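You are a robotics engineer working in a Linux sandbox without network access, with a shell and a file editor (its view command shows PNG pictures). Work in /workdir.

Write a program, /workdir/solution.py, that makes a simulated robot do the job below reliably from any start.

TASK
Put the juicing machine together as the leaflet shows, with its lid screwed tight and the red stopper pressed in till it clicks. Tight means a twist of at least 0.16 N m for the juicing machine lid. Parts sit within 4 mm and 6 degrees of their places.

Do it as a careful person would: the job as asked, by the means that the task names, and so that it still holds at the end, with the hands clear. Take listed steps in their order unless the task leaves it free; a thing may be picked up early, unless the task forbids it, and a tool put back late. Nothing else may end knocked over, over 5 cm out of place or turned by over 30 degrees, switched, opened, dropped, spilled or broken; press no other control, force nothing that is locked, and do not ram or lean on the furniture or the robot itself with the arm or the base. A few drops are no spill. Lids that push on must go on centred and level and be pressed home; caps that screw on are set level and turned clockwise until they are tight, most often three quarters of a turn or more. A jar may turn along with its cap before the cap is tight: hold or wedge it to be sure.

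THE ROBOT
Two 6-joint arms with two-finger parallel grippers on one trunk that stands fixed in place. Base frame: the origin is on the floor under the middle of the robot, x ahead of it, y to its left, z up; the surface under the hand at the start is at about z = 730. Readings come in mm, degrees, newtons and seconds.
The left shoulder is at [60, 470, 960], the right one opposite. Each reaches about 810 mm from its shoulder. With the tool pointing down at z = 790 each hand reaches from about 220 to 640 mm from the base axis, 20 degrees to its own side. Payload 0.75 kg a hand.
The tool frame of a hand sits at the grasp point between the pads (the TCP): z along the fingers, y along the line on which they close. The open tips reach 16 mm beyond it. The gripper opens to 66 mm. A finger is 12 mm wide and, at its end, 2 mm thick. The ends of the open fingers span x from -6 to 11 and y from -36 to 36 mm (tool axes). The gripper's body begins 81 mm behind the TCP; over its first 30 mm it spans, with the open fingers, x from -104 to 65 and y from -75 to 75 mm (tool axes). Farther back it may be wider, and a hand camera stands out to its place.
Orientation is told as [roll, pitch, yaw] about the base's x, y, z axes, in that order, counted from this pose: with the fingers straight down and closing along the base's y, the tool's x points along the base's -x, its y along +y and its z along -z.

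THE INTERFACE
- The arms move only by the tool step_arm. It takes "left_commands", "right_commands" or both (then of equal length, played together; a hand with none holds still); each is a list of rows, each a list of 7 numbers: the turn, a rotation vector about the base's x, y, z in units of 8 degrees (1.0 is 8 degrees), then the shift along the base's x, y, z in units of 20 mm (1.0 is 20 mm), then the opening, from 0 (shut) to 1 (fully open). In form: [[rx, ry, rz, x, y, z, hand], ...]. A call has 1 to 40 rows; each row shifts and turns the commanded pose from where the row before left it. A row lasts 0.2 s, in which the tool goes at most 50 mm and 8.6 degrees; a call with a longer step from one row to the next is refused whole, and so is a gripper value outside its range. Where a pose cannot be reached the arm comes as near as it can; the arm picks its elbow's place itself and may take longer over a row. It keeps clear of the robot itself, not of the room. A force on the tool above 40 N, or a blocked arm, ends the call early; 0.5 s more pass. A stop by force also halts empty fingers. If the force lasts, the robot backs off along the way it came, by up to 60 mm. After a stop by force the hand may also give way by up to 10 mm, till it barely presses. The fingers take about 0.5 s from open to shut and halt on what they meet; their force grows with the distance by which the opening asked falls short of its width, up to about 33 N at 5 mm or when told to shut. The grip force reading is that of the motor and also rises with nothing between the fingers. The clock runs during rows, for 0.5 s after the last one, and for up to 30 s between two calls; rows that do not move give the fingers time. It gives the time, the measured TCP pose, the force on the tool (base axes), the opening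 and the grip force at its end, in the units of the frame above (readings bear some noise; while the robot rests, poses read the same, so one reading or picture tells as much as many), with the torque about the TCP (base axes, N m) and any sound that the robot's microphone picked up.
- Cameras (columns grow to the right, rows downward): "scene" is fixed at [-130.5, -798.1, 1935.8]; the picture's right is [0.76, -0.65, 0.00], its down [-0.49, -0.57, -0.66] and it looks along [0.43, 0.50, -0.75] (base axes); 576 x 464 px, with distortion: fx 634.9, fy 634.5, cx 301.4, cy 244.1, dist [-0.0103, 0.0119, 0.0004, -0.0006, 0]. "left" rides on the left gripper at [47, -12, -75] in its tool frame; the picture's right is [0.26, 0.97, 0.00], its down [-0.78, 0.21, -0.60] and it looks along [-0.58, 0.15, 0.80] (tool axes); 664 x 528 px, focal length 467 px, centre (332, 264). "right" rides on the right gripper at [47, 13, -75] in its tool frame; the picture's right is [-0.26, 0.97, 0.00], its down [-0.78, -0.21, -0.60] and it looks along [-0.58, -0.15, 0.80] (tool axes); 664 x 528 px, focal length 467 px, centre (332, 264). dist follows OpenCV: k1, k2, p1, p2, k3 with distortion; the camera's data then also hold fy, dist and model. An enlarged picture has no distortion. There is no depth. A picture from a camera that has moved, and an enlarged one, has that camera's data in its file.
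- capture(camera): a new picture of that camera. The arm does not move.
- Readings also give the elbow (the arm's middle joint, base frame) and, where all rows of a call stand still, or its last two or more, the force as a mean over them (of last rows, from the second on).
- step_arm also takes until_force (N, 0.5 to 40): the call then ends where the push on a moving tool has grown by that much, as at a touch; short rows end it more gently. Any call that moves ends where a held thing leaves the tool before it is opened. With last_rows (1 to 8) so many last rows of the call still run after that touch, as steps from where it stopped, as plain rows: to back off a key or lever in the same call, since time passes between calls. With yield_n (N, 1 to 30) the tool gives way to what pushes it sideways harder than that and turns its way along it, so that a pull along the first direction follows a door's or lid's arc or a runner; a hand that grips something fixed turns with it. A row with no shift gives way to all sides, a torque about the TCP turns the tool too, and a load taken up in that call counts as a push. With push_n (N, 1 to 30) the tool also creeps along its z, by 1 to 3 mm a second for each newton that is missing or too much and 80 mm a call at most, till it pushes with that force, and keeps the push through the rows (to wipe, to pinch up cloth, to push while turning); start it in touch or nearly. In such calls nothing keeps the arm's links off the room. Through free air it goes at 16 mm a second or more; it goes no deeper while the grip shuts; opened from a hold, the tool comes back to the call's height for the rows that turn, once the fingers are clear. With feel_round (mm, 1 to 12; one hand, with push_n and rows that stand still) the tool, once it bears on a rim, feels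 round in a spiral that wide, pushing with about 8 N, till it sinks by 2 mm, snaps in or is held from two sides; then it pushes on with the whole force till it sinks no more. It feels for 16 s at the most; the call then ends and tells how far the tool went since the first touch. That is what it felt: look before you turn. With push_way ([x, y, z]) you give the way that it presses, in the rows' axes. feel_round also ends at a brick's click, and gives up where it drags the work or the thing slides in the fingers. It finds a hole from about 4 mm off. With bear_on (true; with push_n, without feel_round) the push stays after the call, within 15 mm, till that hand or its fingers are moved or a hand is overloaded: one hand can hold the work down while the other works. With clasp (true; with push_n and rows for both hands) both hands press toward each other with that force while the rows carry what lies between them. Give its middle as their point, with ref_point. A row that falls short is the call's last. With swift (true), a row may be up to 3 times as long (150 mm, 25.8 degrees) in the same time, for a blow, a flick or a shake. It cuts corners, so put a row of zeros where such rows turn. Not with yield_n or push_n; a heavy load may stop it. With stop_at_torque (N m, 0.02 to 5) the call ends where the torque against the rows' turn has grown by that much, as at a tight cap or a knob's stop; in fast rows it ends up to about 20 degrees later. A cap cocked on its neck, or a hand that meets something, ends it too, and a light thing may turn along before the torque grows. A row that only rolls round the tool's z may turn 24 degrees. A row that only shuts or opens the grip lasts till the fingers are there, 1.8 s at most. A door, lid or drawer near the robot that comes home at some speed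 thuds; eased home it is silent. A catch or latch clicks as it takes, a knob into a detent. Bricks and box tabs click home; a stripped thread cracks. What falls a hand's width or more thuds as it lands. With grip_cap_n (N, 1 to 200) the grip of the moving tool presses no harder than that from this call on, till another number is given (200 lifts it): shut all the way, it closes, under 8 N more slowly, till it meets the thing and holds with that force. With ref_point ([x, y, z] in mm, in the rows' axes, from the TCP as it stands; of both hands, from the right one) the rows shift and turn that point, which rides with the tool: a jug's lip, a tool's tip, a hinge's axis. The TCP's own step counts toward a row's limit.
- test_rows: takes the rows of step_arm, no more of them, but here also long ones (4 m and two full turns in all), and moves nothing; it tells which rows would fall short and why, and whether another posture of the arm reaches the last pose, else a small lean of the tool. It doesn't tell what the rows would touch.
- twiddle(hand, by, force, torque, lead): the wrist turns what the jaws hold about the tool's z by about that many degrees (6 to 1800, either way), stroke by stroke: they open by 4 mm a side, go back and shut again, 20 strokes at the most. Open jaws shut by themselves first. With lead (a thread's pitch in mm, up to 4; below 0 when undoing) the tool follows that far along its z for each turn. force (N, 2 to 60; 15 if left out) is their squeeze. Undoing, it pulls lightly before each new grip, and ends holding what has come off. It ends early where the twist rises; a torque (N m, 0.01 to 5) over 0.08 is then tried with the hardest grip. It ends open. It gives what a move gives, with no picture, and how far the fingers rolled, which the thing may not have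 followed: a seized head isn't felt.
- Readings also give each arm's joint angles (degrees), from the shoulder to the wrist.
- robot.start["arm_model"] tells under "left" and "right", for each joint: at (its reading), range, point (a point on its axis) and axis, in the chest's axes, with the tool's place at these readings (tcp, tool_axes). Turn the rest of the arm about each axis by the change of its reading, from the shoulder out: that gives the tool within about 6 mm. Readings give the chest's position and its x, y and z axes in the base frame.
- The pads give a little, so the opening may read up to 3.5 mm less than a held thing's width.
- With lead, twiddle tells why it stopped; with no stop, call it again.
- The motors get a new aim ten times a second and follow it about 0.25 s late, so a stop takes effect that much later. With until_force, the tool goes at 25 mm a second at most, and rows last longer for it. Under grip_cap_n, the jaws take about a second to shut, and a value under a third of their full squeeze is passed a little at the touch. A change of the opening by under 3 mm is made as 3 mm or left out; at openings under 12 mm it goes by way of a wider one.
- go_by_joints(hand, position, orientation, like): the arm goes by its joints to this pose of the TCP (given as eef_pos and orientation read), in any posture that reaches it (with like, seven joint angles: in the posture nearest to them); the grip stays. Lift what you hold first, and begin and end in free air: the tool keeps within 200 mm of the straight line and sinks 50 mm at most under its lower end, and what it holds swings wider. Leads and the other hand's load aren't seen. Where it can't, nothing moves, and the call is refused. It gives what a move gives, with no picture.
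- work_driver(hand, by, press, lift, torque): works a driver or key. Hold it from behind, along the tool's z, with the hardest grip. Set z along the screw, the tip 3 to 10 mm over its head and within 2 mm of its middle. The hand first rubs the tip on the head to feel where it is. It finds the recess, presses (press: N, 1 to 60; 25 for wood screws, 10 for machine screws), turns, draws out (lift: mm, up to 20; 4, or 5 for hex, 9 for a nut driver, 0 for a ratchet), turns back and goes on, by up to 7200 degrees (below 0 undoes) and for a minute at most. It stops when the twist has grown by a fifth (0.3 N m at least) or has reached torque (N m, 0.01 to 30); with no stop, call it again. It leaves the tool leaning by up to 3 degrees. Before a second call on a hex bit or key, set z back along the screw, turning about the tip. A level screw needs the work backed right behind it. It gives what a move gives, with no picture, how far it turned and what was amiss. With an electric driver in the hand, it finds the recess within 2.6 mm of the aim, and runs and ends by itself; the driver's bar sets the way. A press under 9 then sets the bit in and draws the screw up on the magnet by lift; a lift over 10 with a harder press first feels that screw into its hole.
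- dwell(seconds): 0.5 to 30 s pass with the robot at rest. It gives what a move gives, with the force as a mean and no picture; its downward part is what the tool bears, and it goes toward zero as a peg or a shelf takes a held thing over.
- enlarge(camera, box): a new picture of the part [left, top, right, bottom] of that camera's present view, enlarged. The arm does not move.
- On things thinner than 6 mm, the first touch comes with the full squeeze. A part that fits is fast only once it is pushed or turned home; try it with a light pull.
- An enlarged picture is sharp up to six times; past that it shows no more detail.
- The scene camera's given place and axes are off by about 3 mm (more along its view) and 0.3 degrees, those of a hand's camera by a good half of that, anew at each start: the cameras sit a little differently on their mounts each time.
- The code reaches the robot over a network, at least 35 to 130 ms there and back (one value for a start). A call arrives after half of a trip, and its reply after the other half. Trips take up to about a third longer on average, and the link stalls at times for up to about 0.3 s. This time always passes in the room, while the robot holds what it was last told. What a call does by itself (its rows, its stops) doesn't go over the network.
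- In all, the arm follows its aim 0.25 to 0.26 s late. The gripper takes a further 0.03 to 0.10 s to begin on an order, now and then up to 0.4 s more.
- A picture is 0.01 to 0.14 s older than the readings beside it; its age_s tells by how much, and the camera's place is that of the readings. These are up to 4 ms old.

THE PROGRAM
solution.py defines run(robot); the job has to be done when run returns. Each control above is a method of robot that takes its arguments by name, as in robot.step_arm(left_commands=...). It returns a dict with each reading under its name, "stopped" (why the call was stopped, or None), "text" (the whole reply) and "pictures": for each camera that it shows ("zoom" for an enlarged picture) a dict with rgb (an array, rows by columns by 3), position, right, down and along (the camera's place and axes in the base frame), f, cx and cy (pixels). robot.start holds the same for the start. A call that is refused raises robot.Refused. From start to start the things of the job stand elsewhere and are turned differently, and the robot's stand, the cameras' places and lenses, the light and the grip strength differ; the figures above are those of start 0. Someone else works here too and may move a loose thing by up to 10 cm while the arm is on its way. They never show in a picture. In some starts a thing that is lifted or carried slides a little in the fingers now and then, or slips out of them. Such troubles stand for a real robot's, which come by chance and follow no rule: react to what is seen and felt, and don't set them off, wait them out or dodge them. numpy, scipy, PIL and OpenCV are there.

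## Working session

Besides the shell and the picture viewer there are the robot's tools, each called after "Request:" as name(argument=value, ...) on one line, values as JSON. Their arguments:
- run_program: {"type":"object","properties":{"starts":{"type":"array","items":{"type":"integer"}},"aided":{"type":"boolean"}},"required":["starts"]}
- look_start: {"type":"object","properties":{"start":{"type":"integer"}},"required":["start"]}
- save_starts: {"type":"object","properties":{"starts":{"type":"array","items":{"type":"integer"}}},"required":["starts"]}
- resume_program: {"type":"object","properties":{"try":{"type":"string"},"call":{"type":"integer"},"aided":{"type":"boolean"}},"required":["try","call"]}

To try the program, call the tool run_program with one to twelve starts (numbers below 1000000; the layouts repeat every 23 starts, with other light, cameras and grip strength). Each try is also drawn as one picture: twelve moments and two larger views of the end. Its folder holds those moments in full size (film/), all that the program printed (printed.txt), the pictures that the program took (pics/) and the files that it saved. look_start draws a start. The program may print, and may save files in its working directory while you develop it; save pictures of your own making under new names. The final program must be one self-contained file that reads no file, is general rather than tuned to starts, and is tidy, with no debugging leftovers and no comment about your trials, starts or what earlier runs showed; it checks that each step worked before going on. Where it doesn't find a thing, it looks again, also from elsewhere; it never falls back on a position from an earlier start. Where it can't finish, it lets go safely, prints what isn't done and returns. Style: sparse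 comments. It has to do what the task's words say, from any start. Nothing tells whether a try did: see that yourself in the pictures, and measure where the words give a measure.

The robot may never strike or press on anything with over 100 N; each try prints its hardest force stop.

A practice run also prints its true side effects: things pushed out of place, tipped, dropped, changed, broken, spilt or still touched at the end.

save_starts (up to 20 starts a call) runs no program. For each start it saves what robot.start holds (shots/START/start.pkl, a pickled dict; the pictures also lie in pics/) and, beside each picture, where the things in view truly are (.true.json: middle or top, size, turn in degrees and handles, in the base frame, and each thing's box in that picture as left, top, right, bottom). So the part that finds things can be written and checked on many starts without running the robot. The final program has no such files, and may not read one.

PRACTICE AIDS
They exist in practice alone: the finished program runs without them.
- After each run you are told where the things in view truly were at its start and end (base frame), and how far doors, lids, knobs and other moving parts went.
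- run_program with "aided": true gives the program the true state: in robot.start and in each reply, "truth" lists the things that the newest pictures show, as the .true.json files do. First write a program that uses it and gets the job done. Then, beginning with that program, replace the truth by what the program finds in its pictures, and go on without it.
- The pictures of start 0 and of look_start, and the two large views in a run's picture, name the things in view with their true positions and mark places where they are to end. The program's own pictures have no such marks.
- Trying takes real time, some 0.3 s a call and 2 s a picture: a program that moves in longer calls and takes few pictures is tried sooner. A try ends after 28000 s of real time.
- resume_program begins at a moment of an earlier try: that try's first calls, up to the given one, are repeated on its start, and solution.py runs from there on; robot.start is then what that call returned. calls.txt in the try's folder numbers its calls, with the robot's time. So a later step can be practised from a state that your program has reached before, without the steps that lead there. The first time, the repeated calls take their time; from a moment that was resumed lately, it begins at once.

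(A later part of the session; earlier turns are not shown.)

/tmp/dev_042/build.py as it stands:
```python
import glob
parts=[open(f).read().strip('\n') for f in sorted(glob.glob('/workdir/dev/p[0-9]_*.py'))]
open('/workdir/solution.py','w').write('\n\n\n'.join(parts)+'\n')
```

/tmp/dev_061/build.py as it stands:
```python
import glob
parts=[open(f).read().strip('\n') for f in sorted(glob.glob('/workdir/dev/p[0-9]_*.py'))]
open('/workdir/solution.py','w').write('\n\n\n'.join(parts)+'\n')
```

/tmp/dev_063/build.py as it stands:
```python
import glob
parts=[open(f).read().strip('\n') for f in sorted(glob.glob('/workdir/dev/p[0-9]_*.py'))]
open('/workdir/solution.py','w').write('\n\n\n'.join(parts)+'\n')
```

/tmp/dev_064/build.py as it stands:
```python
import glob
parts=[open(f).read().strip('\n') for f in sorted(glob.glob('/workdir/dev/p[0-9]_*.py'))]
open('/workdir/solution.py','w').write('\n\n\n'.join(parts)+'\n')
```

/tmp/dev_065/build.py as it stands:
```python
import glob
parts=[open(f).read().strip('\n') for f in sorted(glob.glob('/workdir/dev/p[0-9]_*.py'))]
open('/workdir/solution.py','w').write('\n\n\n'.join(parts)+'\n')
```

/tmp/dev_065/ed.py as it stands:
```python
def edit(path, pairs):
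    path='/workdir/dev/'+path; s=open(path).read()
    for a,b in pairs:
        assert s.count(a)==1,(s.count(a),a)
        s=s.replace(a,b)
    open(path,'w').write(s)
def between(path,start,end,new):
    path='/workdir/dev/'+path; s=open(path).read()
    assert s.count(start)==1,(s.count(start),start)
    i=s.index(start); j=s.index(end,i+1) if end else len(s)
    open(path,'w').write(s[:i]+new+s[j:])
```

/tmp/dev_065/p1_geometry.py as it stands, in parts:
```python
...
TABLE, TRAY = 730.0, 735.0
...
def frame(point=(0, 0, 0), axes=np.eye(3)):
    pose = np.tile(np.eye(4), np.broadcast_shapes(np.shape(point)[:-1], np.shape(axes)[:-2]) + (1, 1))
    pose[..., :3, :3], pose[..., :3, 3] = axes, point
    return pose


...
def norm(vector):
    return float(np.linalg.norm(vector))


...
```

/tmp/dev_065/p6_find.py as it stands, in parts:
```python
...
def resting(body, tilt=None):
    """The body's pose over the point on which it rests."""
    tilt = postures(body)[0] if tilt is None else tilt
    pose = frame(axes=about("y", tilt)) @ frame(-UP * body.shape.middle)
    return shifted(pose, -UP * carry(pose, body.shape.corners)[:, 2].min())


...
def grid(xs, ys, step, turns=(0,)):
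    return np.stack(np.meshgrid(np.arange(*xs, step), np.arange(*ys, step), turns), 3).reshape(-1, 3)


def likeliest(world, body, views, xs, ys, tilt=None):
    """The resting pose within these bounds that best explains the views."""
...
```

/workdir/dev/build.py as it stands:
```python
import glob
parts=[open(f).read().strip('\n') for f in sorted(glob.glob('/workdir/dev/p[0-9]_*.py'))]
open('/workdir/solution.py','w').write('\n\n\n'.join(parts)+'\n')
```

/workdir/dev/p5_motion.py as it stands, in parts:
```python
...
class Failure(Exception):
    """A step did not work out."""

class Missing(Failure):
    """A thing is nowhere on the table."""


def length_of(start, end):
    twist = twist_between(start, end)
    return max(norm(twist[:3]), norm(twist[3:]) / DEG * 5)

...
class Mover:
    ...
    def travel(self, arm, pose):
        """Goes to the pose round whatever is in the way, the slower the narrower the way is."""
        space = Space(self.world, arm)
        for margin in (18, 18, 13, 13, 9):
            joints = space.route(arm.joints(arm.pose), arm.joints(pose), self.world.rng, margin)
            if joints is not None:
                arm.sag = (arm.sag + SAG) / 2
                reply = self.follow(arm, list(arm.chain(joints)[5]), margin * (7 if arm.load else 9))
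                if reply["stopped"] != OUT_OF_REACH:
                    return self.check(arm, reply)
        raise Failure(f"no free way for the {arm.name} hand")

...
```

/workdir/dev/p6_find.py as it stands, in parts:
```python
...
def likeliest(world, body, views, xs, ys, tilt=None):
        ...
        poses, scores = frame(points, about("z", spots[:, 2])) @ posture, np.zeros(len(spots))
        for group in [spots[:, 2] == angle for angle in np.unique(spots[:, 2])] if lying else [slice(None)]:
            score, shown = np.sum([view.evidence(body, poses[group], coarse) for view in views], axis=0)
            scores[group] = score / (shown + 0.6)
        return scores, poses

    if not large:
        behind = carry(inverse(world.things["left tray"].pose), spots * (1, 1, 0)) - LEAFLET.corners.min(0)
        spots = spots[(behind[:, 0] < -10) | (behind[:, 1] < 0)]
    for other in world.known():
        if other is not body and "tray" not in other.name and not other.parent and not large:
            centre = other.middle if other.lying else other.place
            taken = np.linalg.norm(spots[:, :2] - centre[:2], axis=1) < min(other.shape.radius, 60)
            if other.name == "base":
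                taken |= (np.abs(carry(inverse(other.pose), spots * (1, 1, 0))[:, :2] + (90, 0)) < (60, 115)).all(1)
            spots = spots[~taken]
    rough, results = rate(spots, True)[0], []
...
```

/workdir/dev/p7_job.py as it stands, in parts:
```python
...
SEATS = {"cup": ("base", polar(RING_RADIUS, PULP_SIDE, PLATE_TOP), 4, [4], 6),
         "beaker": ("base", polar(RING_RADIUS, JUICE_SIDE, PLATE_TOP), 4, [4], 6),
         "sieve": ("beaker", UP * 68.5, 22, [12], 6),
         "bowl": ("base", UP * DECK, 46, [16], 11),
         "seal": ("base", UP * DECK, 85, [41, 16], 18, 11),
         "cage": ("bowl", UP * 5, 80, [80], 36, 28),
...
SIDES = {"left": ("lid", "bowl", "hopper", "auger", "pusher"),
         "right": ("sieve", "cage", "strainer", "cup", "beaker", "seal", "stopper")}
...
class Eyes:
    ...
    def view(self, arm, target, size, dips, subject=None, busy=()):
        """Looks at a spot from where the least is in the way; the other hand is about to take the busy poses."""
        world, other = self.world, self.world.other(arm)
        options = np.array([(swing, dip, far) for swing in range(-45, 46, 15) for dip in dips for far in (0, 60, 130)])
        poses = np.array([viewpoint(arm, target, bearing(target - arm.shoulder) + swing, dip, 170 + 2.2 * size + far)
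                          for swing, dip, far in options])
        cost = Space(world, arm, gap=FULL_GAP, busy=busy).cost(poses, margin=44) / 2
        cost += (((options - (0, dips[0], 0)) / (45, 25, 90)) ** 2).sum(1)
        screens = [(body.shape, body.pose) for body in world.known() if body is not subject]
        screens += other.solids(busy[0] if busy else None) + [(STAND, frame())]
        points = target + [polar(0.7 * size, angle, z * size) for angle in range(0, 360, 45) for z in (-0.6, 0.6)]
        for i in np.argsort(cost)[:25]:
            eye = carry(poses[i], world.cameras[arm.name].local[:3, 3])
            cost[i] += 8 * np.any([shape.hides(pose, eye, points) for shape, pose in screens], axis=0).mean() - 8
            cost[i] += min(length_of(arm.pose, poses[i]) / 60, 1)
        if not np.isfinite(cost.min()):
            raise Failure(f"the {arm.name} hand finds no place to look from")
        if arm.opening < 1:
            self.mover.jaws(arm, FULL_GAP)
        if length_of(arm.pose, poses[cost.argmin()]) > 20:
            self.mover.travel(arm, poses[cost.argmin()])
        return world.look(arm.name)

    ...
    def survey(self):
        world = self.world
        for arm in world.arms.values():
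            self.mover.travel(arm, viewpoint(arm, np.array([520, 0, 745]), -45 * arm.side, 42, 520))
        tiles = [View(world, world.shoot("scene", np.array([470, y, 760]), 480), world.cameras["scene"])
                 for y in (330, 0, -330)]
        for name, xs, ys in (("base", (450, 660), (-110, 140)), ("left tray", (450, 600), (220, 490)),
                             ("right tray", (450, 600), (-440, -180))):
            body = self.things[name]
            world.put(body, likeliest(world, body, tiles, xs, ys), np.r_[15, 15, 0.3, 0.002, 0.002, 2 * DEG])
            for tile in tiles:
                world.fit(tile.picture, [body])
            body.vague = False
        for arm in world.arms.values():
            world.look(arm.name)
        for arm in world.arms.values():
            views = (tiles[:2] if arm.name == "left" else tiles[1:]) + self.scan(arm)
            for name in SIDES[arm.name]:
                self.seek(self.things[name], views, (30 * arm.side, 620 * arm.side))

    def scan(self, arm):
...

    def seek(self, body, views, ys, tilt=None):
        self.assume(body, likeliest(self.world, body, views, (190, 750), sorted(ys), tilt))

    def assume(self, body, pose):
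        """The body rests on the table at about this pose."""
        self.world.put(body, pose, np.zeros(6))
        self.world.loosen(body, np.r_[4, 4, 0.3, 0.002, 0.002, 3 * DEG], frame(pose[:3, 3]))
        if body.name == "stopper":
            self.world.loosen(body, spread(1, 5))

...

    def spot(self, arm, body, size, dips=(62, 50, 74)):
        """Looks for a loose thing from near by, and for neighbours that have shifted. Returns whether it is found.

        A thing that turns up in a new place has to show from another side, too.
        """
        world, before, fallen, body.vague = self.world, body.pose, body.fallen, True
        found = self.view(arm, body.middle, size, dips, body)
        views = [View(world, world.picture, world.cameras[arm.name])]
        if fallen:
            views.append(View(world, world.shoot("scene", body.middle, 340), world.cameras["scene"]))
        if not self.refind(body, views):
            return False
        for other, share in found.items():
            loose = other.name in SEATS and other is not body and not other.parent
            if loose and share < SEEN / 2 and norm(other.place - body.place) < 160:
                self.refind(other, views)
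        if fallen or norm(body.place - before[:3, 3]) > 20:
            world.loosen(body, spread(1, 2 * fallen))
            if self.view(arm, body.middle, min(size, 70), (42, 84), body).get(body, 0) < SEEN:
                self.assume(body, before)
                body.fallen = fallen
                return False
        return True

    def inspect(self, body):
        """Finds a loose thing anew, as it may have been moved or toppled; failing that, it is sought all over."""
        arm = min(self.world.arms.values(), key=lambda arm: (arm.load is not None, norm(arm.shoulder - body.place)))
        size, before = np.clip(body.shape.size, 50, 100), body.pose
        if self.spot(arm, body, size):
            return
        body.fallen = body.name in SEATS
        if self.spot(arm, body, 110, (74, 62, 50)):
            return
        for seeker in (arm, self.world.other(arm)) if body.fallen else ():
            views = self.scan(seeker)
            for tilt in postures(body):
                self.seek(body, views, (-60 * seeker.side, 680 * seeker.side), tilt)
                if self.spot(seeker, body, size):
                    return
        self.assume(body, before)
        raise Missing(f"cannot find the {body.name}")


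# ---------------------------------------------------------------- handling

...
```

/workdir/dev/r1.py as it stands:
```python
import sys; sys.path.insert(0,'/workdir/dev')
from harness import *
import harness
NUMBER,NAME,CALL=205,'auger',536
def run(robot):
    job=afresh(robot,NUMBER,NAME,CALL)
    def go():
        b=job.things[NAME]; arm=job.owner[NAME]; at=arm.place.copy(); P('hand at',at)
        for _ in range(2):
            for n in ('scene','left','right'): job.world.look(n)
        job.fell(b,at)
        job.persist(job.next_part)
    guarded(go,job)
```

```bash
cd /workdir; cat runs/068_start205/printed.txt | cut -c1-200 | uniq -c | head -30; sed -n 1,80p runs/068_start205/log.txt | cut -c1-200 | head -60; ls runs/068_start205 runs/068_start205/pics | tail -60 | tr '\n' ' '
```

```text
      1 Failure gave up after 6 attempts
 603 #537 hand at [ 454.4  101.7 1028.1]
 603 #538     look scene base:49 beake:57 cup:57 sieve:50 bowl:65 cage:15 strai:34 left:54 right:61 lid:50 hoppe:66 stopp?0
 603 #539     look left base:51 bowl:62 cage:9 strai:0 right:48 stopp?0
 603 #540     look right base:51 cup:60 bowl:65 cage:8 strai:35 lid:56 hoppe:60 left:49 right:57 pushe:55
 603 #541     look scene base:48 beake:55 cup:59 sieve:54 bowl:65 cage:13 strai:37 lid:50 hoppe:65 pushe:67 left:54 right:61 stopp?0
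 603 #542     look left base:53 bowl:60 cage:8 strai:0 right:52 stopp?0
 603 #543     look right base:52 cup:62 sieve:57 bowl:68 cage:9 strai:36 lid:58 hoppe:61 pushe:55 left:50 right:52
 603 #543 INSTALL auger
 603 #543  INSPECT auger
 606 #544    jaws 66.0 -> 66.1 0.0
 609 #546     look left base:50 hoppe:87 left:76 right:48 auger?0
 609 #547   refind auger 0.00 [454. 102. 770.] tilt 0 shares [0. 0.] ev [(0.02, 1.0), (0.0, 0.0)] n [132, 0] | true [211.0, 136.0, 770.0] 0
 614 #549     look left base:58 beake:100 cup:67 bowl:70 cage:14 strai:5 lid:85 hoppe:76 pushe:56 left:52 auger?0
 614 #550   refind auger 0.00 [454. 102. 770.] tilt 0 shares [0. 0.] ev [(0.02, 1.0), (-0.0, 0.09)] n [94, 10] | true [211.0, 136.0, 770.0] 0
 614 #550  SCAN left
 618 #552     look left base:68 lid:71 hoppe:83 pushe:63 left:72 right:49 auger?0
 621 #554     look left lid:70 hoppe:89 pushe:84 left:62 auger?0
 624 #556     look left lid:70 hoppe:83 pushe:57 left:59 auger?0
 628 #558     look left base:56 hoppe:91 left:82 right:42 auger?0
 628 #559   refind auger 0.00 [505. 127. 770.] tilt 0 shares [0. 0.] ev [(0.07, 1.0), (0.01, 0.4)] n [137, 37] | true [211.0, 136.0, 770.0] 0
 635 #561     look left lid:69 hoppe:64 pushe:62 left:64 auger?0
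 635 #562   refind auger 0.00 [303. 323. 764.] tilt 84 shares [0. 0.] ev [(0.02, 1.0), (-0.03, 0.6)] n [107, 53] | true [211.0, 136.0, 770.0] 0
 635 #562  SCAN right
 640 #564     look right base:52 beake:134 hoppe:63 left:48 right:71
 643 #566     look right base:54 right:60 stopp:37
 646 #568     look right base:48 bowl:98 cage:33 right:50
 648 #569    jaws 66.0 -> 65.7 0.1
 650 #571     look right base:43 beake:110 sieve:65 bowl:75 cage:10 strai:6 hoppe:46 left:48 right:79 auger?0
 650 #572   refind auger 1.00 [ 544. -198.  765.] tilt 88 shares [0.   0.97] ev [(-0.0, 0.11), (0.12, 1.0)] n [10, 16] | true [211.0, 136.0, 770.0] 0
 655 #574     look right base:53 right:66 auger?0
 661 #576     look right auger?23
 661 #577   refind auger 0.00 [ 187. -477.  764.] tilt 84 shares [0. 0.] ev [(0.03, 1.0), (-0.07, 1.0)] n [52, 14] | true [211.0, 136.0, 770.0] 0
 666 #579     look left base:51 beake:86 cup:49 sieve:63 bowl:63 cage:5 strai:33 stopp:31 left:84 right:45 auger?0
 671 #581     look right base:52 cup:66 sieve:64 bowl:69 cage:6 strai:38 lid:60 hoppe:31 pushe:55 left:62 right:68
 671 #581  LOCATE auger
 671 #582     look left base:52 beake:79 cup:42 sieve:65 bowl:63 cage:5 strai:36 stopp:35 left:84 right:46 auger?21
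 671 #583     look right base:52 cup:66 sieve:65 bowl:69 cage:6 strai:37 lid:58 hoppe:31 pushe:56 left:62 right:73 auger?0
 671 #584     look scene base:51 sieve:63 bowl:74 cage:6 strai:25 right:53 auger:26
 671 #584   free auger 0.26 in base [-1.8  1.1] z 159.8 off 1.0 z -0.1 tilt 2.2 | true in base [-148.5  173.1] z [ 0. 80.] tilt 0 yaw -14
 671 #585     look left base:51 beake:77 cup:42 sieve:65 bowl:64 cage:4 strai:38 stopp:35 left:84 right:46 auger?23
 671 #586     look right base:52 cup:66 sieve:65 bowl:71 cage:6 strai:39 lid:59 hoppe:33 pushe:56 left:61 right:71 auger?0
 671 #587     look scene base:53 sieve:65 bowl:75 cage:6 strai:27 right:53 auger:27
 671 #587   free auger 0.27 in base [-2.  1.] z 160.0 off 0.3 z 0.0 tilt 2.8 | true in base [-148.5  173.1] z [ 0. 80.] tilt 0 yaw -14
 671 #588     look left base:51 beake:81 cup:41 sieve:64 bowl:67 cage:4 strai:33 stopp:38 left:84 right:43 auger?0
 671 #589     look right base:52 cup:65 sieve:65 bowl:70 cage:6 strai:36 lid:59 hoppe:37 pushe:55 left:62 right:68 auger?0
 671 #590     look scene base:49 sieve:63 bowl:76 cage:6 strai:24 right:57 auger?23
 671 #590   free auger 0.23 in base [-1.6 -1.4] z 187.3 off 1.2 z 27.3 tilt 1.3 | true in base [-148.5  173.1] z [ 0. 80.] tilt 0 yaw -14
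 671 #591     look left base:51 beake:80 cup:42 sieve:63 bowl:68 cage:4 strai:34 stopp:32 left:84 right:43 auger?0
 671 #592     look right base:53 cup:65 sieve:62 bowl:69 cage:6 strai:36 lid:59 hoppe:38 pushe:58 left:61 right:70 auger?0
 671 #593     look scene base:51 sieve:69 bowl:74 cage:6 strai:24 right:56 auger:26
 671 #593   free auger 0.26 in base [1.7 0.9] z 186.1 off 1.8 z 26.1 tilt 1.1 | true in base [-148.5  173.1] z [ 0. 80.] tilt 0 yaw -14
 671 #594     look left base:52 beake:80 cup:44 sieve:64 bowl:68 cage:4 strai:40 stopp:33 left:85 right:45 auger?0
 671 #595     look right base:54 cup:67 sieve:66 bowl:72 cage:8 strai:41 lid:60 hoppe:33 pushe:57 left:62 right:71 auger?0
 671 #596     look scene base:54 sieve:65 bowl:77 cage:6 strai:29 right:54 auger?0
 671 #596   free auger 0.00 in base [-0.2 -0.1] z 161.0 off 0.2 z 1.0 tilt 0.3 | true in base [-148.5  173.1] z [ 0. 80.] tilt 0 yaw -14
 671 #596 SAY setback: cannot see the auger on the machine locate:716 < follow:722 < look_into:673 < find:666 < bring:682 < install:766 < next_part:826 < attempt:815
 671 #596 INSTALL auger
 671 #596  INSPECT auger
 678 #598     look right base:43 cup:51 sieve:65 bowl:63 cage:4 strai:40 lid:49 hoppe:33 pushe:50 left:38 right:66
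 678 #599   refind auger 0.00 [360. -38. 770.] tilt 0 shares [0 0] ev [(-0.09, 1.0), (-0.12, 1.0)] n [0, 0] | true [211.0, 136.0, 770.0] 0
618_right.json 618_right.png 621_right.json 621_right.png 622_zoom.json 622_zoom.png 624_right.json 624_right.png 626_right.json 626_right.png 627_zoom.json 627_zoom.png 629_left.json 629_left.png 631_right.json 631_right.png 632_left.json 632_left.png 633_right.json 633_right.png 634_zoom.json 634_zoom.png 635_left.json 635_left.png 636_right.json 636_right.png 637_zoom.json 637_zoom.png 638_left.json 638_left.png 639_right.json 639_right.png 640_zoom.json 640_zoom.png 642_left.json 642_left.png 643_right.json 643_right.png 644_zoom.json 644_zoom.png 645_left.json 645_left.png 646_right.json 646_right.png 647_zoom.json 647_zoom.png 649_right.json 649_right.png 650_zoom.json 650_zoom.png 652_right.json 652_right.png 653_zoom.json 653_zoom.png 655_right.json 655_right.png 657_right.json 657_right.png 659_right.json 659_right.png 
```

```bash
cd /workdir; sed -n 60,100p runs/068_start205/log.txt | cut -c1-200; python3 - <<'E'
import cv2,numpy as np
d='runs/068_start205/'
import glob
fs=['o0538.jpg','o0552.jpg','o0554.jpg','o0556.jpg','o0564.jpg','o0568.jpg']
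ims=[cv2.resize(cv2.imread(d+f),(600,477)) for f in fs]
cv2.imwrite('/tmp/m.png',np.vstack([np.hstack(ims[:3]),np.hstack(ims[3:])]))
E
```

```text
 678 #599   refind auger 0.00 [360. -38. 770.] tilt 0 shares [0 0] ev [(-0.09, 1.0), (-0.12, 1.0)] n [0, 0] | true [211.0, 136.0, 770.0] 0
 682 #601     look right base:42 cup:54 sieve:55 bowl:65 seal:25 cage:5 strai:38 lid:51 hoppe:59 pushe:51 left:44 right:60
 682 #602   refind auger 0.00 [360. -38. 770.] tilt 0 shares [0 0] ev [(-0.09, 1.0), (-0.11, 1.0)] n [0, 0] | true [211.0, 136.0, 770.0] 0
 682 #602  SCAN right
 686 #604     look right base:52 beake:136 hoppe:69 left:45 right:72
 689 #606     look right base:45 stopp:24 right:62
 692 #608     look right base:48 bowl:98 cage:26 right:45
 692 #608 SAY setback: the right hand finds no place to look from view:106 < spot:202 < inspect:233 < find:664 < bring:682 < install:766 < next_part:826 < attempt:815
 692 #608 INSTALL auger
 692 #608  INSPECT auger
 692 #608 SAY setback: the left hand finds no place to look from view:106 < spot:202 < inspect:224 < find:664 < bring:682 < install:766 < next_part:826 < attempt:815
 692 #608 INSTALL auger
 692 #608  INSPECT auger
 692 #608 SAY setback: the left hand finds no place to look from view:106 < spot:202 < inspect:224 < find:664 < bring:682 < install:766 < next_part:826 < attempt:815
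 692 #608 INSTALL auger
 692 #608  INSPECT auger
 692 #608 SAY setback: the left hand finds no place to look from view:106 < spot:202 < inspect:224 < find:664 < bring:682 < install:766 < next_part:826 < attempt:815
 692 #608 INSTALL auger
 692 #608  INSPECT auger
 692 #608 SAY setback: the left hand finds no place to look from view:106 < spot:202 < inspect:224 < find:664 < bring:682 < install:766 < next_part:826 < attempt:815
 692 #608 EXC Failure gave up after 6 attempts persist:823 < go:12
 692 #608 CHECKPOINT end
 692 #608 cpu 31 mem 311
```

View /tmp/m.png

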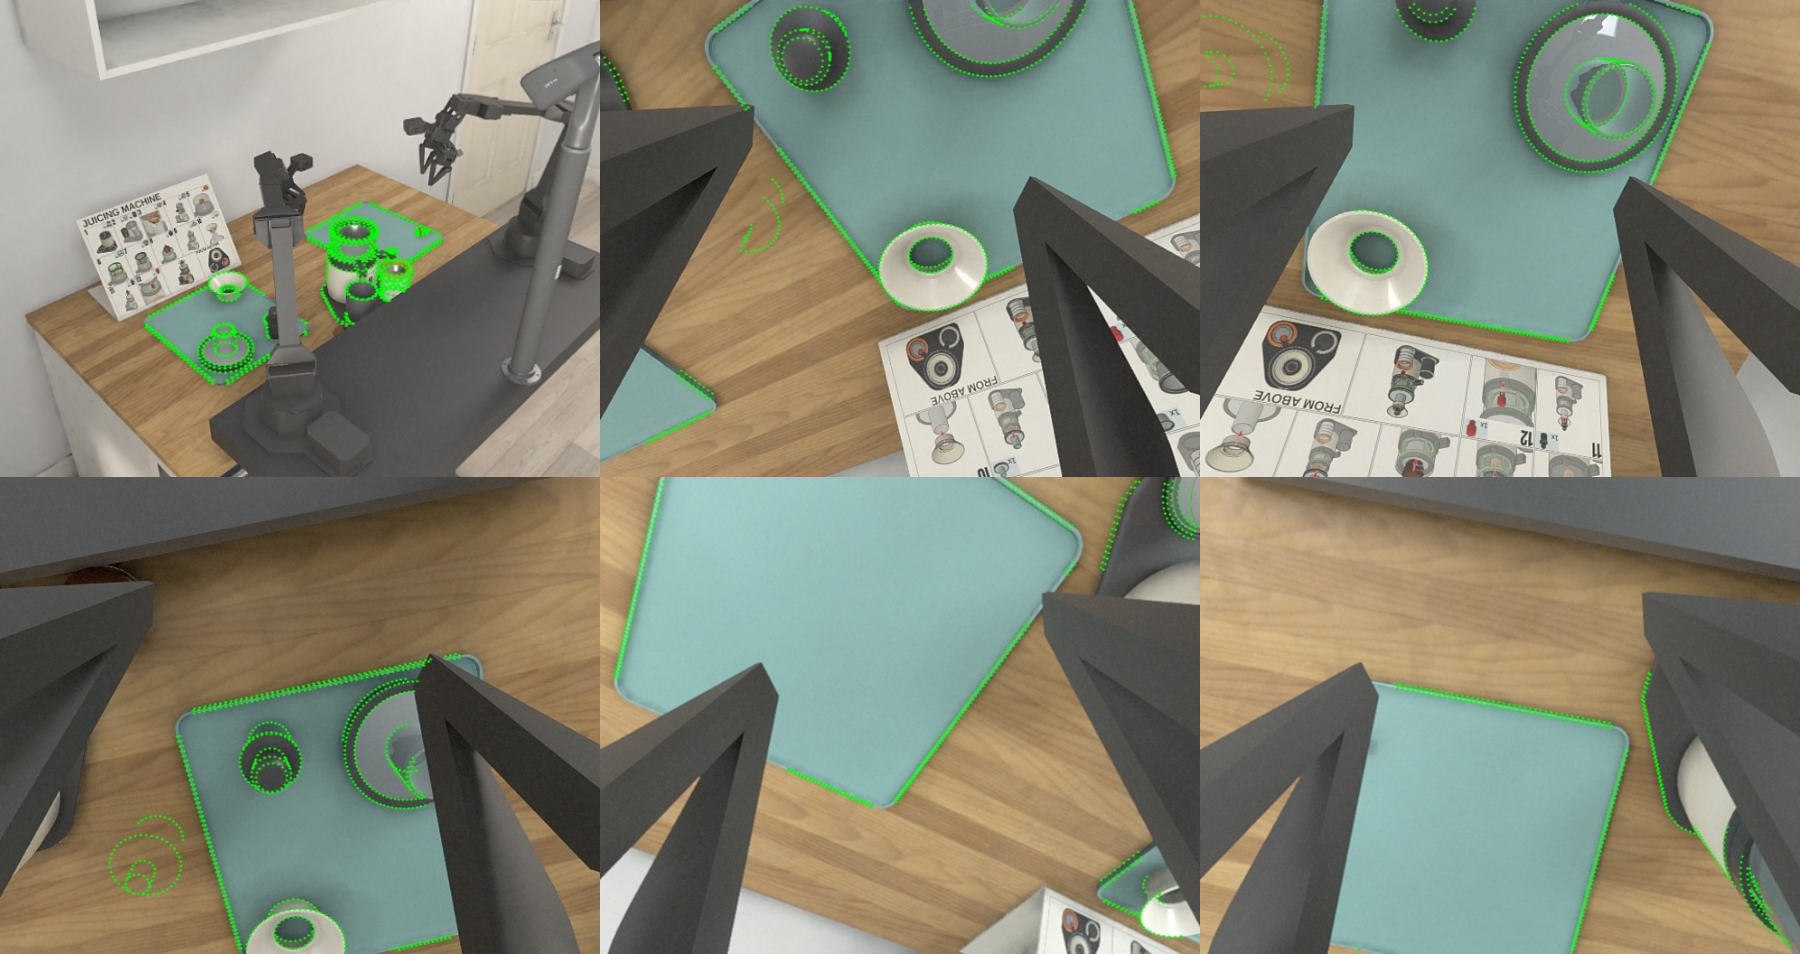

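```bash
cd /workdir; for f in runs/0[3-6]*_start*/log.txt; do awk -v F=$f '/INSTALL/{part=$4} /LOWER|PICK|SET_ASIDE/{ph=$3} /left the tool|DROPPED/{if(!(seen[part]++))print F,part,ph,$1}' $f; done | sed 's/runs.//;s/.log.txt//' | awk '{printf "%s | ",$0} NR%3==0{print ""}' | head -40; echo; grep -h -E "free (seal|cage|strainer|auger|sieve|lid|hopper|pusher|stopper|bowl|cup|beaker) .* off" runs/06[2-4]_start*/log.txt | awk '{a[$4]=a[$4]" "$5} END{for(k in a)print k,a[k]}' | python3 -c "
import sys,numpy as np
for l in sys.stdin:
    k,*v=l.split(); v=np.array(v,float); print(k,len(v),np.percentile(v,[0,10,50,90]).round(2))"
```

```text
039_start17 bowl LOWER 300 | 041_start6 cage LOWER 466 | 041_start7 bowl PICK 352 | 
042_start0 cage LOWER 405 | 042_start0 strainer LOWER 481 | 046_start110 bowl PICK 310 | 
047_start10  PICK 55 | 047_start13  PICK 62 | 047_start3  PICK 56 | 
047_start8  PICK 60 | 048_start10  PICK 49 | 048_start13  PICK 56 | 
048_start3  PICK 53 | 048_start8  PICK 51 | 052_start106 beaker LOWER 174 | 
052_start111 seal LOWER 372 | 053_start111 seal PICK 583 | 055_start120 cup SET_ASIDE 68 | 
059_start133 cup SET_ASIDE 120 | 063_start159 lid LOWER 967 | 064_start159 lid LOWER 653 | 
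064_start160 cage LOWER 521 | 
sieve 22 [0.62 0.64 0.74 0.79]
hopper 22 [0.52 0.58 0.68 0.75]
strainer 67 [0.   0.27 0.47 0.5 ]
lid 88 [0.45 0.54 0.62 0.75]
auger 22 [0.78 0.81 0.88 0.97]
beaker 23 [0.74 0.84 0.98 1.15]
stopper 60 [0.48 0.57 0.61 0.66]
cup 22 [0.62 0.64 0.7  0.86]
pusher 22 [0.6  0.66 0.77 0.84]
cage 22 [0.58 0.61 0.68 0.74]
seal 119 [0.29 0.59 0.75 0.82]
bowl 22 [0.64 0.68 0.76 0.84]
```

```bash
cd /workdir; cat dev/p2_shapes.py; sed -n 1,40p dev/p1_geometry.py
```

```text
# ---------------------------------------------------------------- the parts

DECK = 140.0
JUICE_SIDE, PULP_SIDE = 215.0, 145.0
SPOUT_RADIUS, SPOUT_TOP = 109.5, 24.0
RING_RADIUS, PLATE_TOP = 125.3, 11.0


def tray_shape():
    solids, lines = [Hull(box((-174, 174), (-159, 159), (0, 4.5)))], []
    for angle, half, side in ((0, 175, 140), (90, 160, 155), (180, 175, 140), (270, 160, 155)):
        solids.append(Hull(box((half - 2.7, half - 0.3), (-side - 10, side + 10), (0, 8.7), angle)))
        lines += [box([half - inset], (-side, side), [z], angle) for inset, z in ((0, 9), (3, 9), (0, 0.5))]
    return Shape(solids, lines=lines)


def base_shape():
    half = [(-153, 105), (-148, 117), (-136, 121.6), (-55, 121.6), (58.3, 62.8), (71, 47), (76.5, 22)]
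    outline = half + [(x, -y) for x, y in half[::-1]]
    seats = [tuple(polar(RING_RADIUS, side)[:2]) for side in (JUICE_SIDE, PULP_SIDE)]
    solids = [Hull([(x, y, z) for x, y in outline for z in (0, 10)]),
              Lathe([(66, 10), (69.4, 22), (69.4, DECK), (9.6, DECK), (9.6, 156), (7.3, 157), (7.3, 183), (0, 186)]),
              Lathe([(69.4, DECK), (69.4, 156), (65, 156), (65, DECK)])]
    solids += [Lathe([(42.5, 10), (42.5, 15), (39, 15), (39, 10)], at) for at in seats]
    rings = [(69.6, 128.6), (7.7, 183.2), (10, 155.7)]
    rings += [(r, 156.1, 0, 0, *span) for r in (65.0, 69.5) for span in ((-132, 132), (158, 202))]
    rings += [(r, z, *at) for at in seats for r, z in ((42.4, 14.7), (39.4, 14.3))]
    lines = [[(x, y, z) for x, y in outline + outline[:1]] for z in (3.7, 9.8)]
    return Shape(solids, rings, [(71, 40, 70.8, 120), (7.6, 158, 7.6, 182), (10, 143, 10, 155)], lines)


def bowl_shape():
    pulp, juice = ((62, 115), (-10.5, 10.5), (1.2, 21.5), PULP_SIDE), ((62, 99), (-10.5, 10.5), (1.2, 16.5), JUICE_SIDE)
    x, y, _ = polar(SPOUT_RADIUS, JUICE_SIDE)
    solids = [Lathe([(15.5, 0), (62.5, 0), (64.5, 85), (61.5, 85), (59, 5), (15.5, 5), (15.5, 0)], opaque=False),
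              Hull(box(*pulp)), Hull(box(*juice)),
              Lathe([(7, 0), (11.5, 0), (11.5, SPOUT_TOP), (7, SPOUT_TOP), (7, 0)], (x, y))]
    rings = [(64.7, 84.7), (61.5, 85), (62.3, 0.8), (58.5, 5.3), (15.5, 2.7),
             (11.6, 24.2, x, y), (7.2, 24.1, x, y), (11.2, -0.5, x, y)]
    cones = [(62.5, 0, 64.5, 85), (11.5, 0, 11.5, 23, x, y)]
    return Shape(solids, rings, cones, box_edges(*pulp) + box_edges(*juice), contrast=0.6)


def cage_shape():
    hoops = [Lathe([(53, 52.5), (57.7, 52.5), (57.7, 62), (53, 61), (53, 52.5)]),
             Lathe([(47, 0), (55.7, 1), (55.7, 8), (47, 8), (47, 0)])]
    bars = Lathe([(54, 8), (56, 53)], opaque=False)
    rings = [(57.8, 62), (53, 60.8), (53.2, 52.5), (57.5, 52.3), (55.8, 8), (47, 8), (55.5, 1.6), (47.2, 0.3)]
    return Shape(hoops + [bars], rings)


CUP_PROFILE = [(0, 0), (36.5, 0), (43, 95), (40, 95), (33.7, 4), (0, 4)]
SHAPES = {
    "base": base_shape(),
    "beaker": Shape([Lathe(CUP_PROFILE, opaque=False)],
                    [(43, 95), (40, 95), (41.8, 72), (40.5, 51.8), (39, 29.8), (36.4, 0), (33.9, 4.5)],
                    [(36.5, 0, 43, 95)], contrast=0.5),
    "cup": Shape([Lathe(CUP_PROFILE)], [(42.9, 95), (40, 95), (36.5, 0.5)], [(36.3, 0, 42.8, 95)]),
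    "sieve": Shape([Lathe([(0, 0), (25, 0), (38, 17), (38.5, 26.5), (46, 26.5), (46, 31), (35.5, 31), (34, 18),
                           (23.5, 2.5), (0, 2.5)])],
                   [(46, 31), (35.5, 31.1), (45.8, 26.6), (34, 18), (38, 17), (25, 0)], [(25, 0, 37, 16)]),
    "bowl": bowl_shape(),
    "seal": Shape([Lathe([(10.5, 1.5), (15, 0), (15, 5), (18.6, 5), (19, 19), (10.5, 19), (10.5, 1.5)])],
                  [(19, 19), (10.5, 19.1), (18.6, 5), (15.2, 0), (10.7, 1.7)],
                  [(18.8, 5, 19, 19), (15.4, 0.5, 15.4, 5)]),
    "cage": cage_shape(),
    "strainer": Shape([Lathe([(30, 0), (39, 1), (39, 8), (50.5, 67.5), (59, 67.5), (59.3, 74), (48.8, 74),
                              (47.5, 65.5), (37, 8), (30, 8), (30, 0)])],
                      [(59.3, 74), (48.8, 74), (58.8, 67.5), (47.5, 65.5), (38.7, 7.5), (39.2, 1.4)],
                      [(39.4, 8, 50.4, 67)]),
    "auger": Shape([Lathe([(0, 0), (26.4, 0), (33, 30), (34, 49.6), (20, 57.4), (10.8, 57.4), (10.7, 78), (0, 80)])],
                   [(10.7, 78), (10.9, 57.4), (34, 49.7), (27, 0.3)], [(10.9, 58, 10.9, 78)], contrast=0.75),
    "lid": Shape([Lathe([(66, 0), (70.3, 0), (70.3, 15), (60, 14.8), (66, 0)]),
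                  Lathe([(60, 14.8), (27, 15.5), (27, 81), (24, 81), (24, 12)], opaque=False)],
                 [(70.2, 15), (60, 14.8), (69.8, -0.5), (26.8, 79.8), (24, 80), (27, 15.5)], [(27, 15, 27, 80)],
                 contrast=0.85),
    "hopper": Shape([Lathe([(27.8, 1), (31.3, 0), (31, 17), (54.6, 43), (53, 44), (28, 18), (23, 17.5), (23, 14),
                            (28, 14), (27.8, 1)])],
                    [(54.6, 43.3), (22.8, 17.5), (31.4, 0.2), (27.8, 1)], [(31.3, 0, 31, 16), (30.6, 17, 54.5, 43)]),
    "pusher": Shape([Lathe([(0, 0), (21.3, 1), (21.3, 52), (27.6, 52), (28, 55.8), (14, 56.8), (16.8, 84.3),
                            (13, 89.7), (0, 90)])],
                    [(27.8, 56.2), (27.5, 51.5), (16.8, 84.3), (13, 89.7), (14, 56.8), (21.8, 1.8)],
                    [(21.3, 2, 21.3, 52), (14, 57, 16.9, 84)], contrast=0.85),
    "stopper": Shape([Lathe([(0, 0), (6.6, 0), (6.6, 14), (10.8, 14), (10.8, 29.5), (9, 31.4), (0, 31.4)])],
                     [(6.6, 0.4), (10.9, 14.1), (10.2, 31.5)], [(6.7, 1, 6.7, 14), (10.9, 14, 10.9, 30)]),
    "tray": tray_shape(),
}


def finger_shape(side):
    sections = [(16, -6, 7, 0, 2.5), (-40, -23, 24, 5, 24), (-50, -27, 28, 6, 26), (-71, -20, 20, 7, 26)]
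    return Shape([Hull([(x, side * y, z) for z, x0, x1, y0, y1 in sections for x in (x0, x1) for y in (y0, y1)], 2.0)])


FINGERS = {side: finger_shape(side) for side in (-1, 1)}
PALM = Shape([Hull(box((-22, 30), (-75, 75), (-100, -71)), 2.0), Hull(box((-42, 28), (-32, 32), (-215, -100)), 2.0),
              Hull(box((-118, -42), (-24, 24), (-152, -108)), 2.0)])
LINK = Shape([Hull(box((-28, 28), (-32, 32), (-20, 320)))])
STAND = Shape([Hull(box((-150, 175), (-520, 520), (TABLE, 835)))])
"""Assembles the juicing machine in the order of its leaflet.

Every part is a known shape whose edges are fitted to the pictures. One Kalman filter holds the
poses of all parts together with the errors of the two arms and of the cameras, so that each
picture, from whichever camera, tells where the hands and the parts really are.
Lengths are in mm; angles are in degrees, except in twists, which turn by radians.
"""
from itertools import product

import cv2
import numpy as np
from scipy.sparse.csgraph import dijkstra
from scipy.spatial import ConvexHull, cKDTree
from scipy.spatial.transform import Rotation

TABLE, TRAY = 730.0, 735.0
UP = np.array([0.0, 0.0, 1.0])
DOWN_POSE = np.diag([-1.0, 1.0, -1.0])
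DEG = np.pi / 180


# ---------------------------------------------------------------- geometry

def turn(vector):
    return Rotation.from_rotvec(vector).as_matrix()


def about(axis, angle):
    i, j = {"x": (1, 2), "y": (2, 0), "z": (0, 1)}[axis]
    cos, sin = np.cos(np.multiply(angle, DEG)), np.sin(np.multiply(angle, DEG))
    axes = np.tile(np.eye(3), np.shape(angle) + (1, 1))
    axes[..., i, i], axes[..., i, j], axes[..., j, i], axes[..., j, j] = cos, -sin, sin, cos
    return axes


def frame(point=(0, 0, 0), axes=np.eye(3)):
    pose = np.tile(np.eye(4), np.broadcast_shapes(np.shape(point)[:-1], np.shape(axes)[:-2]) + (1, 1))
    pose[..., :3, :3], pose[..., :3, 3] = axes, point
    return pose
```

```bash
cd /workdir/dev; python3 - <<'E'
from ed import *
edit('p5_motion.py',[('''class Missing(Failure):
    """A thing is nowhere on the table."""
''','''class Missing(Failure):
    """A thing is nowhere on the table."""


class Blocked(Failure):
    """A hand cannot get to where it is wanted."""
'''),('raise Failure(f"no free way for the {arm.name} hand")','raise Blocked(f"no free way for the {arm.name} hand")')])
edit('p7_job.py',[('raise Failure(f"the {arm.name} hand finds no place to look from")','raise Blocked(f"the {arm.name} hand finds no place to look from")'),
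('''            for name in SIDES[arm.name]:
                self.seek(self.things[name], views, (30 * arm.side, 620 * arm.side))
''','''            for body in map(self.things.get, SIDES[arm.name]):
                self.assume(body, likeliest(world, body, views, (190, 750), sorted((30 * arm.side, 620 * arm.side))))
'''),
('''    def seek(self, body, views, ys, tilt=None):
        self.assume(body, likeliest(self.world, body, views, (190, 750), sorted(ys), tilt))

''',''),
('def spot(self, arm, body, size, dips=(62, 50, 74)):','def spot(self, arm, body, size, dips):'),
])
between('p7_job.py','    def inspect(self, body):','# ---------------------------------------------------------------- handling','''    def spotted(self, body, size, dips):
        """Spots the thing with the nearer hand that can get there."""
        for arm in sorted(self.world.arms.values(), key=lambda arm: (bool(arm.load), norm(arm.shoulder - body.place))):
            with suppress(Blocked):
                return self.spot(arm, body, size, dips)
        return False

    def inspect(self, body):
        """Finds a loose thing anew, as it may have been moved or toppled; failing that, it is sought all over."""
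        before = body.pose
        if self.spotted(body, np.clip(body.shape.size, 50, 100), (62, 50, 74)):
            return
        body.fallen = body.name in SEATS
        patches = grid((260, 621), (-540, 541), 180.0, [TABLE]) + self.world.rng.uniform(-1, 1, 3) * (25, 70, 0)
        patches = sorted(patches, key=lambda point: norm(point - body.place)) if body.fallen else []
        for pose in [before] + [frame(point) @ resting(body) for point in patches]:
            self.assume(body, pose)
            if self.spotted(body, 110, (74, 62, 50)):
                return
        self.assume(body, before)
        raise Missing(f"cannot find the {body.name}")


''')
edit('p1_geometry.py',[('from itertools import product','from contextlib import suppress\nfrom itertools import product')])
edit('p6_find.py',[('spots = spots[(behind[:, 0] < -10) | (behind[:, 1] < 0)]','spots = spots[((behind[:, 0] < -10) | (behind[:, 1] < 0)) & (spots[:, 0] > 180)]')])
E
cat ed.py; grep -n "seek\|'scan'" harness.py dry.py | head; cd ..; python3 dev/build.py; sed -n '/def spotted/,/handling/p' solution.py | tail -8; cp dev/r1.py solution.py
grep -h -E "free (seal|strainer) .* off|TRUTH (seal|strainer)|PRESS" runs/06[2-4]_start*/log.txt | awk '/free/{l=$4" "$5} /TRUTH|PRESS seal/{print l}' | sort | uniq -c | awk '{printf "%s:%s(%s) ",$2,$3,$1}'
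```

```text
def edit(path, pairs):
    path='/workdir/dev/'+path; s=open(path).read()
    for a,b in pairs:
        assert s.count(a)==1,(s.count(a),a)
        s=s.replace(a,b)
    open(path,'w').write(s)
def between(path,start,end,new):
    path='/workdir/dev/'+path; s=open(path).read()
    assert s.count(start)==1,(s.count(start),start)
    i=s.index(start); j=s.index(end,i+1) if end else len(s)
    open(path,'w').write(s[:i]+new+s[j:])
harness.py:66:    for cls,ns in ((Job,('pull_base','make_room','move','install','dropped','locate','stand_back','review')),(Eyes,('survey','inspect','watch','scan')),(Hands,('approach','pick','lower','release','press','screw','set_aside'))):
            self.assume(body, pose)
            if self.spotted(body, 110, (74, 62, 50)):
                return
        self.assume(body, before)
        raise Missing(f"cannot find the {body.name}")


# ---------------------------------------------------------------- handling
seal:0.59(3) seal:0.61(1) seal:0.63(4) seal:0.64(1) seal:0.66(1) seal:0.69(2) seal:0.70(2) seal:0.72(5) seal:0.73(2) seal:0.74(2) seal:0.75(3) seal:0.76(4) seal:0.77(6) seal:0.78(6) seal:0.79(7) seal:0.80(4) seal:0.81(5) seal:0.82(6) seal:0.84(3) strainer:0.40(1) strainer:0.41(1) strainer:0.42(1) strainer:0.43(1) strainer:0.44(1) strainer:0.45(1) strainer:0.47(2) strainer:0.48(4) strainer:0.49(3) strainer:0.50(3) strainer:0.54(1) strainer:0.58(1) strainer:0.65(1) strainer:0.66(1) 
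```

Request:
resume_program(try="065_start205", call=536, aided=true)

```text
start 205: the program ran to its end; ended at 717 s after 77 calls; force stops 0; side effects: none; picture: runs/069_start205/film.png
truly, at the start (base frame, mm): juicing machine base middle [493.0, 0.0, 823.0], turned -93.0 degrees; pulp cup middle [490.0, -418.0, 782.0], turned -89.0 degrees; juice beaker middle [486.0, -218.0, 782.0], turned -89.0 degrees; froth sieve middle [262.0, -196.0, 745.0], turned -132.0 degrees; juicing bowl middle [569.0, 380.0, 777.0], turned -90.0 degrees; shaft seal middle [484.0, -305.0, 744.0], turned 76.0 degrees; wiper cage middle [612.0, -241.0, 766.0], turned -89.0 degrees; strainer basket middle [640.0, -410.0, 772.0], turned -164.0 degrees; juicing auger middle [473.0, 225.0, 775.0], turned -90.0 degrees; feed hopper middle [598.0, 225.0, 757.0], turned -90.0 degrees; food pusher middle [370.0, 245.0, 780.0], turned -90.0 degrees; juicing machine lid middle [403.0, 388.0, 775.0], turned -90.0 degrees; spout stopper middle [415.0, -441.0, 746.0], turned -31.0 degrees; juicing machine fittings tray middle [513.0, -318.0, 734.0], turned -89.0 degrees; juicing machine parts tray middle [495.0, 315.0, 734.0], turned -90.0 degrees
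truly, at the end (base frame, mm): juicing machine base middle [319.0, -39.0, 823.0], turned -91.0 degrees; pulp cup middle [256.0, 35.0, 789.0], turned -153.0 degrees; juice beaker middle [254.0, -109.0, 788.0], turned -134.0 degrees; froth sieve middle [255.0, -108.0, 825.0], turned 140.0 degrees; juicing bowl middle [339.0, -40.0, 912.0], turned -89.0 degrees; strainer basket middle [358.0, -40.0, 912.0], turned 140.0 degrees; juicing auger middle [211.0, 136.0, 770.0], turned -105.0 degrees; feed hopper middle [598.0, 225.0, 757.0], turned -90.0 degrees; food pusher middle [370.0, 245.0, 780.0], turned -90.0 degrees; juicing machine lid middle [403.0, 388.0, 775.0], turned -90.0 degrees; spout stopper middle [414.0, -444.0, 746.0], turned -121.0 degrees; juicing machine parts tray middle [495.0, 315.0, 734.0], turned -90.0 degrees; juicing machine fittings tray middle [513.0, -318.0, 734.0], turned -89.0 degrees; juicing machine leaflet middle [801.0, 304.0, 863.0], turned -93.0 degrees
Failure gave up after 6 attempts
```

```bash
cd /workdir; python3 dev/build.py; grep -v -E " look |jaws" runs/069_start205/log.txt | cut -c1-190 | head -60
```

```text
 603 #537 hand at [ 454.4  101.7 1028.1]
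 603 #543 INSTALL auger
 603 #543  INSPECT auger
 609 #547   refind auger 1.00 [374. 115. 764.] tilt 84 shares [0.   0.36] ev [(0.06, 0.81), (0.09, 0.33)] n [99, 36] | true [211.0, 136.0, 770.0] 0
 617 #552   refind auger 1.00 [432.  48. 759.] tilt 89 shares [0.   0.57] ev [(0.15, 1.0), (0.06, 0.24)] n [60, 23] | true [211.0, 136.0, 770.0] 0
 625 #557   refind auger 1.00 [493. 119. 765.] tilt 82 shares [0.45 0.  ] ev [(0.27, 0.95), (0.05, 0.38)] n [58, 27] | true [211.0, 136.0, 770.0] 0
 630 #559  choose auger cost 82.5 z at pick [ 0.23  0.31 -0.92] put [ 0.64 -0.63 -0.43] [352. -33. 963.]
 630 #559  MOVE auger
 630 #559  choose auger cost 44.6 z at pick [-0.    0.05 -1.  ] put [-0.48 -0.86 -0.17] [485. 279. 805.]
 630 #559  choose auger cost inf z at pick [-0.    0.29  0.96] put [-0.98 -0.01 -0.17] [ 431. -345.  805.]
 630 #559  choose auger cost inf z at pick [-0.    0.29  0.96]
 634 #560  PICK left auger
 634 #560  APPROACH left auger
 638 #563   free auger 0.00 in base [132.4 158.2] z 36.8 | true in base [-148.5  173.1] z [ 0. 80.] tilt 0 yaw -14
 638 #563 SAY setback: the auger is not where it was approach:292 < pick:303 < move:601 < bring:689 < install:767 < next_part:827 < attempt:816
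 638 #563 INSTALL auger
 638 #563  INSPECT auger
 641 #566   refind auger 1.00 [493. 117. 761.] tilt 86 shares [0.44 0.  ] ev [(0.25, 1.0), (0.04, 0.34)] n [81, 22] | true [211.0, 136.0, 770.0] 0
 648 #571   refind auger 1.00 [491. 117. 763.] tilt 84 shares [0.48 0.  ] ev [(0.28, 1.0), (0.06, 0.37)] n [60, 25] | true [211.0, 136.0, 770.0] 0
 652 #573  choose auger cost inf z at pick [0.   0.27 0.96] put [-0.99 -0.   -0.17] [370. -40. 960.]
 652 #573  MOVE auger
 652 #573  choose auger cost 47.1 z at pick [ 0.    0.08 -1.  ] put [-0.49 -0.85 -0.17] [485. 279. 805.]
 652 #573  choose auger cost inf z at pick [0.   0.27 0.96] put [-0.98 -0.   -0.17] [ 431. -345.  805.]
 652 #573  choose auger cost inf z at pick [0.   0.27 0.96]
 654 #574  PICK left auger
 654 #574  APPROACH left auger
 658 #577   free auger 0.00 in base [133.4 156.7] z 26.5 | true in base [-148.5  173.1] z [ 0. 80.] tilt 0 yaw -14
 658 #577 SAY setback: the auger is not where it was approach:292 < pick:303 < move:601 < bring:689 < install:767 < next_part:827 < attempt:816
 658 #577 INSTALL auger
 658 #577  INSPECT auger
 662 #580   refind auger 1.00 [495. 116. 756.] tilt 87 shares [0.43 0.  ] ev [(0.26, 1.0), (0.01, 0.36)] n [82, 22] | true [211.0, 136.0, 770.0] 0
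 666 #582  choose auger cost inf z at pick [-0.    0.24  0.97] put [-0.99  0.   -0.17] [371. -40. 960.]
 666 #582  MOVE auger
 666 #582  choose auger cost 57.8 z at pick [ 0.25  0.11 -0.96] put [-0.5  -0.85 -0.17] [485. 279. 805.]
 666 #582  choose auger cost inf z at pick [-0.    0.24  0.97] put [-0.98  0.   -0.17] [ 431. -345.  805.]
 666 #582  choose auger cost inf z at pick [-0.    0.24  0.97]
 668 #583  PICK left auger
 668 #583  APPROACH left auger
 672 #586   free auger 0.00 in base [136.7 155.8] z 24.3 | true in base [-148.5  173.1] z [ 0. 80.] tilt 0 yaw -14
 672 #586 SAY setback: the auger is not where it was approach:292 < pick:303 < move:601 < bring:689 < install:767 < next_part:827 < attempt:816
 672 #586 INSTALL auger
 672 #586  INSPECT auger
 675 #589   refind auger 1.00 [496. 116. 755.] tilt 87 shares [0.46 0.  ] ev [(0.26, 1.0), (0.01, 0.4)] n [83, 22] | true [211.0, 136.0, 770.0] 0
 679 #591  choose auger cost inf z at pick [-0.    0.23  0.97] put [-0.99  0.01 -0.17] [371. -40. 960.]
 679 #591  MOVE auger
 679 #591  choose auger cost 58.2 z at pick [ 0.25  0.12 -0.96] put [-0.5  -0.85 -0.17] [486. 279. 805.]
 679 #591  choose auger cost inf z at pick [-0.    0.23  0.97] put [-0.98  0.01 -0.17] [ 431. -345.  805.]
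 679 #591  choose auger cost inf z at pick [-0.    0.23  0.97]
 682 #592  PICK left auger
 682 #592  APPROACH left auger
 685 #595   free auger 0.00 in base [136.8 155.7] z 24.4 | true in base [-148.5  173.1] z [ 0. 80.] tilt 0 yaw -14
 685 #595 SAY setback: the auger is not where it was approach:292 < pick:303 < move:601 < bring:689 < install:767 < next_part:827 < attempt:816
 685 #595 INSTALL auger
 685 #595  INSPECT auger
 688 #598   refind auger 1.00 [497. 116. 753.] tilt 87 shares [0.48 0.  ] ev [(0.27, 1.0), (-0.0, 0.43)] n [83, 22] | true [211.0, 136.0, 770.0] 0
 693 #600  choose auger cost inf z at pick [-0.    0.23  0.97] put [-0.99  0.01 -0.17] [371. -40. 960.]
 693 #600  MOVE auger
 693 #600  choose auger cost inf z at pick [-0.    0.23  0.97] put [-0.98  0.01 -0.17] [491. 270. 805.]
 693 #600  choose auger cost 51.3 z at pick [ 0.25  0.12 -0.96]
 693 #600  choose auger cost inf z at pick [-0.    0.23  0.97] put [-0.98  0.01 -0.17] [ 431. -345.  805.]
```

```bash
cd /workdir; grep -E " look " runs/069_start205/log.txt | sed -n 7,16p| cut -c1-150; python3 - <<'E'
import cv2,numpy as np
d='runs/069_start205/'
fs=['o0546.jpg','o0556.jpg','o0559.jpg']
import os
ims=[cv2.resize(cv2.imread(d+f),(664,528)) for f in fs if os.path.exists(d+f)]
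cv2.imwrite('/tmp/m.png',np.hstack(ims))
E
ls runs/069_start205/o05[4-6]*
```

```text
 609 #546     look left base:54 hoppe:82 left:74 right:47 auger?0
 614 #549     look left base:39 bowl:66 cage:5 strai:0 pushe:58 left:68 right:62 auger?0
 617 #551     look left base:54 beake:101 cup:69 bowl:65 cage:2 strai:5 lid:85 hoppe:73 pushe:54 left:52 auger?0
 622 #554     look left base:42 bowl:68 cage:4 strai:24 hoppe:84 left:80 right:63 auger?0
 625 #556     look left base:48 cup:44 bowl:60 cage:6 strai:31 hoppe:83 left:75 right:44 auger?0
 630 #559     look left base:61 hoppe:72 pushe:72 left:82 auger:45
 638 #562     look left base:49 right:51 auger?0
 638 #563     look scene base:48 hoppe:83 pushe:64 left:77 right:16 auger?0
 641 #565     look left base:55 hoppe:88 left:78 right:44 auger?0
 645 #568     look left base:57 hoppe:83 pushe:65 left:79 right:61 auger?0
runs/069_start205/o0540.jpg
runs/069_start205/o0541.jpg
runs/069_start205/o0542.jpg
runs/069_start205/o0543.jpg
runs/069_start205/o0546.jpg
runs/069_start205/o0549.jpg
runs/069_start205/o0551.jpg
runs/069_start205/o0554.jpg
runs/069_start205/o0556.jpg
runs/069_start205/o0559.jpg
runs/069_start205/o0562.jpg
runs/069_start205/o0563.jpg
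runs/069_start205/o0565.jpg
runs/069_start205/o0568.jpg
```

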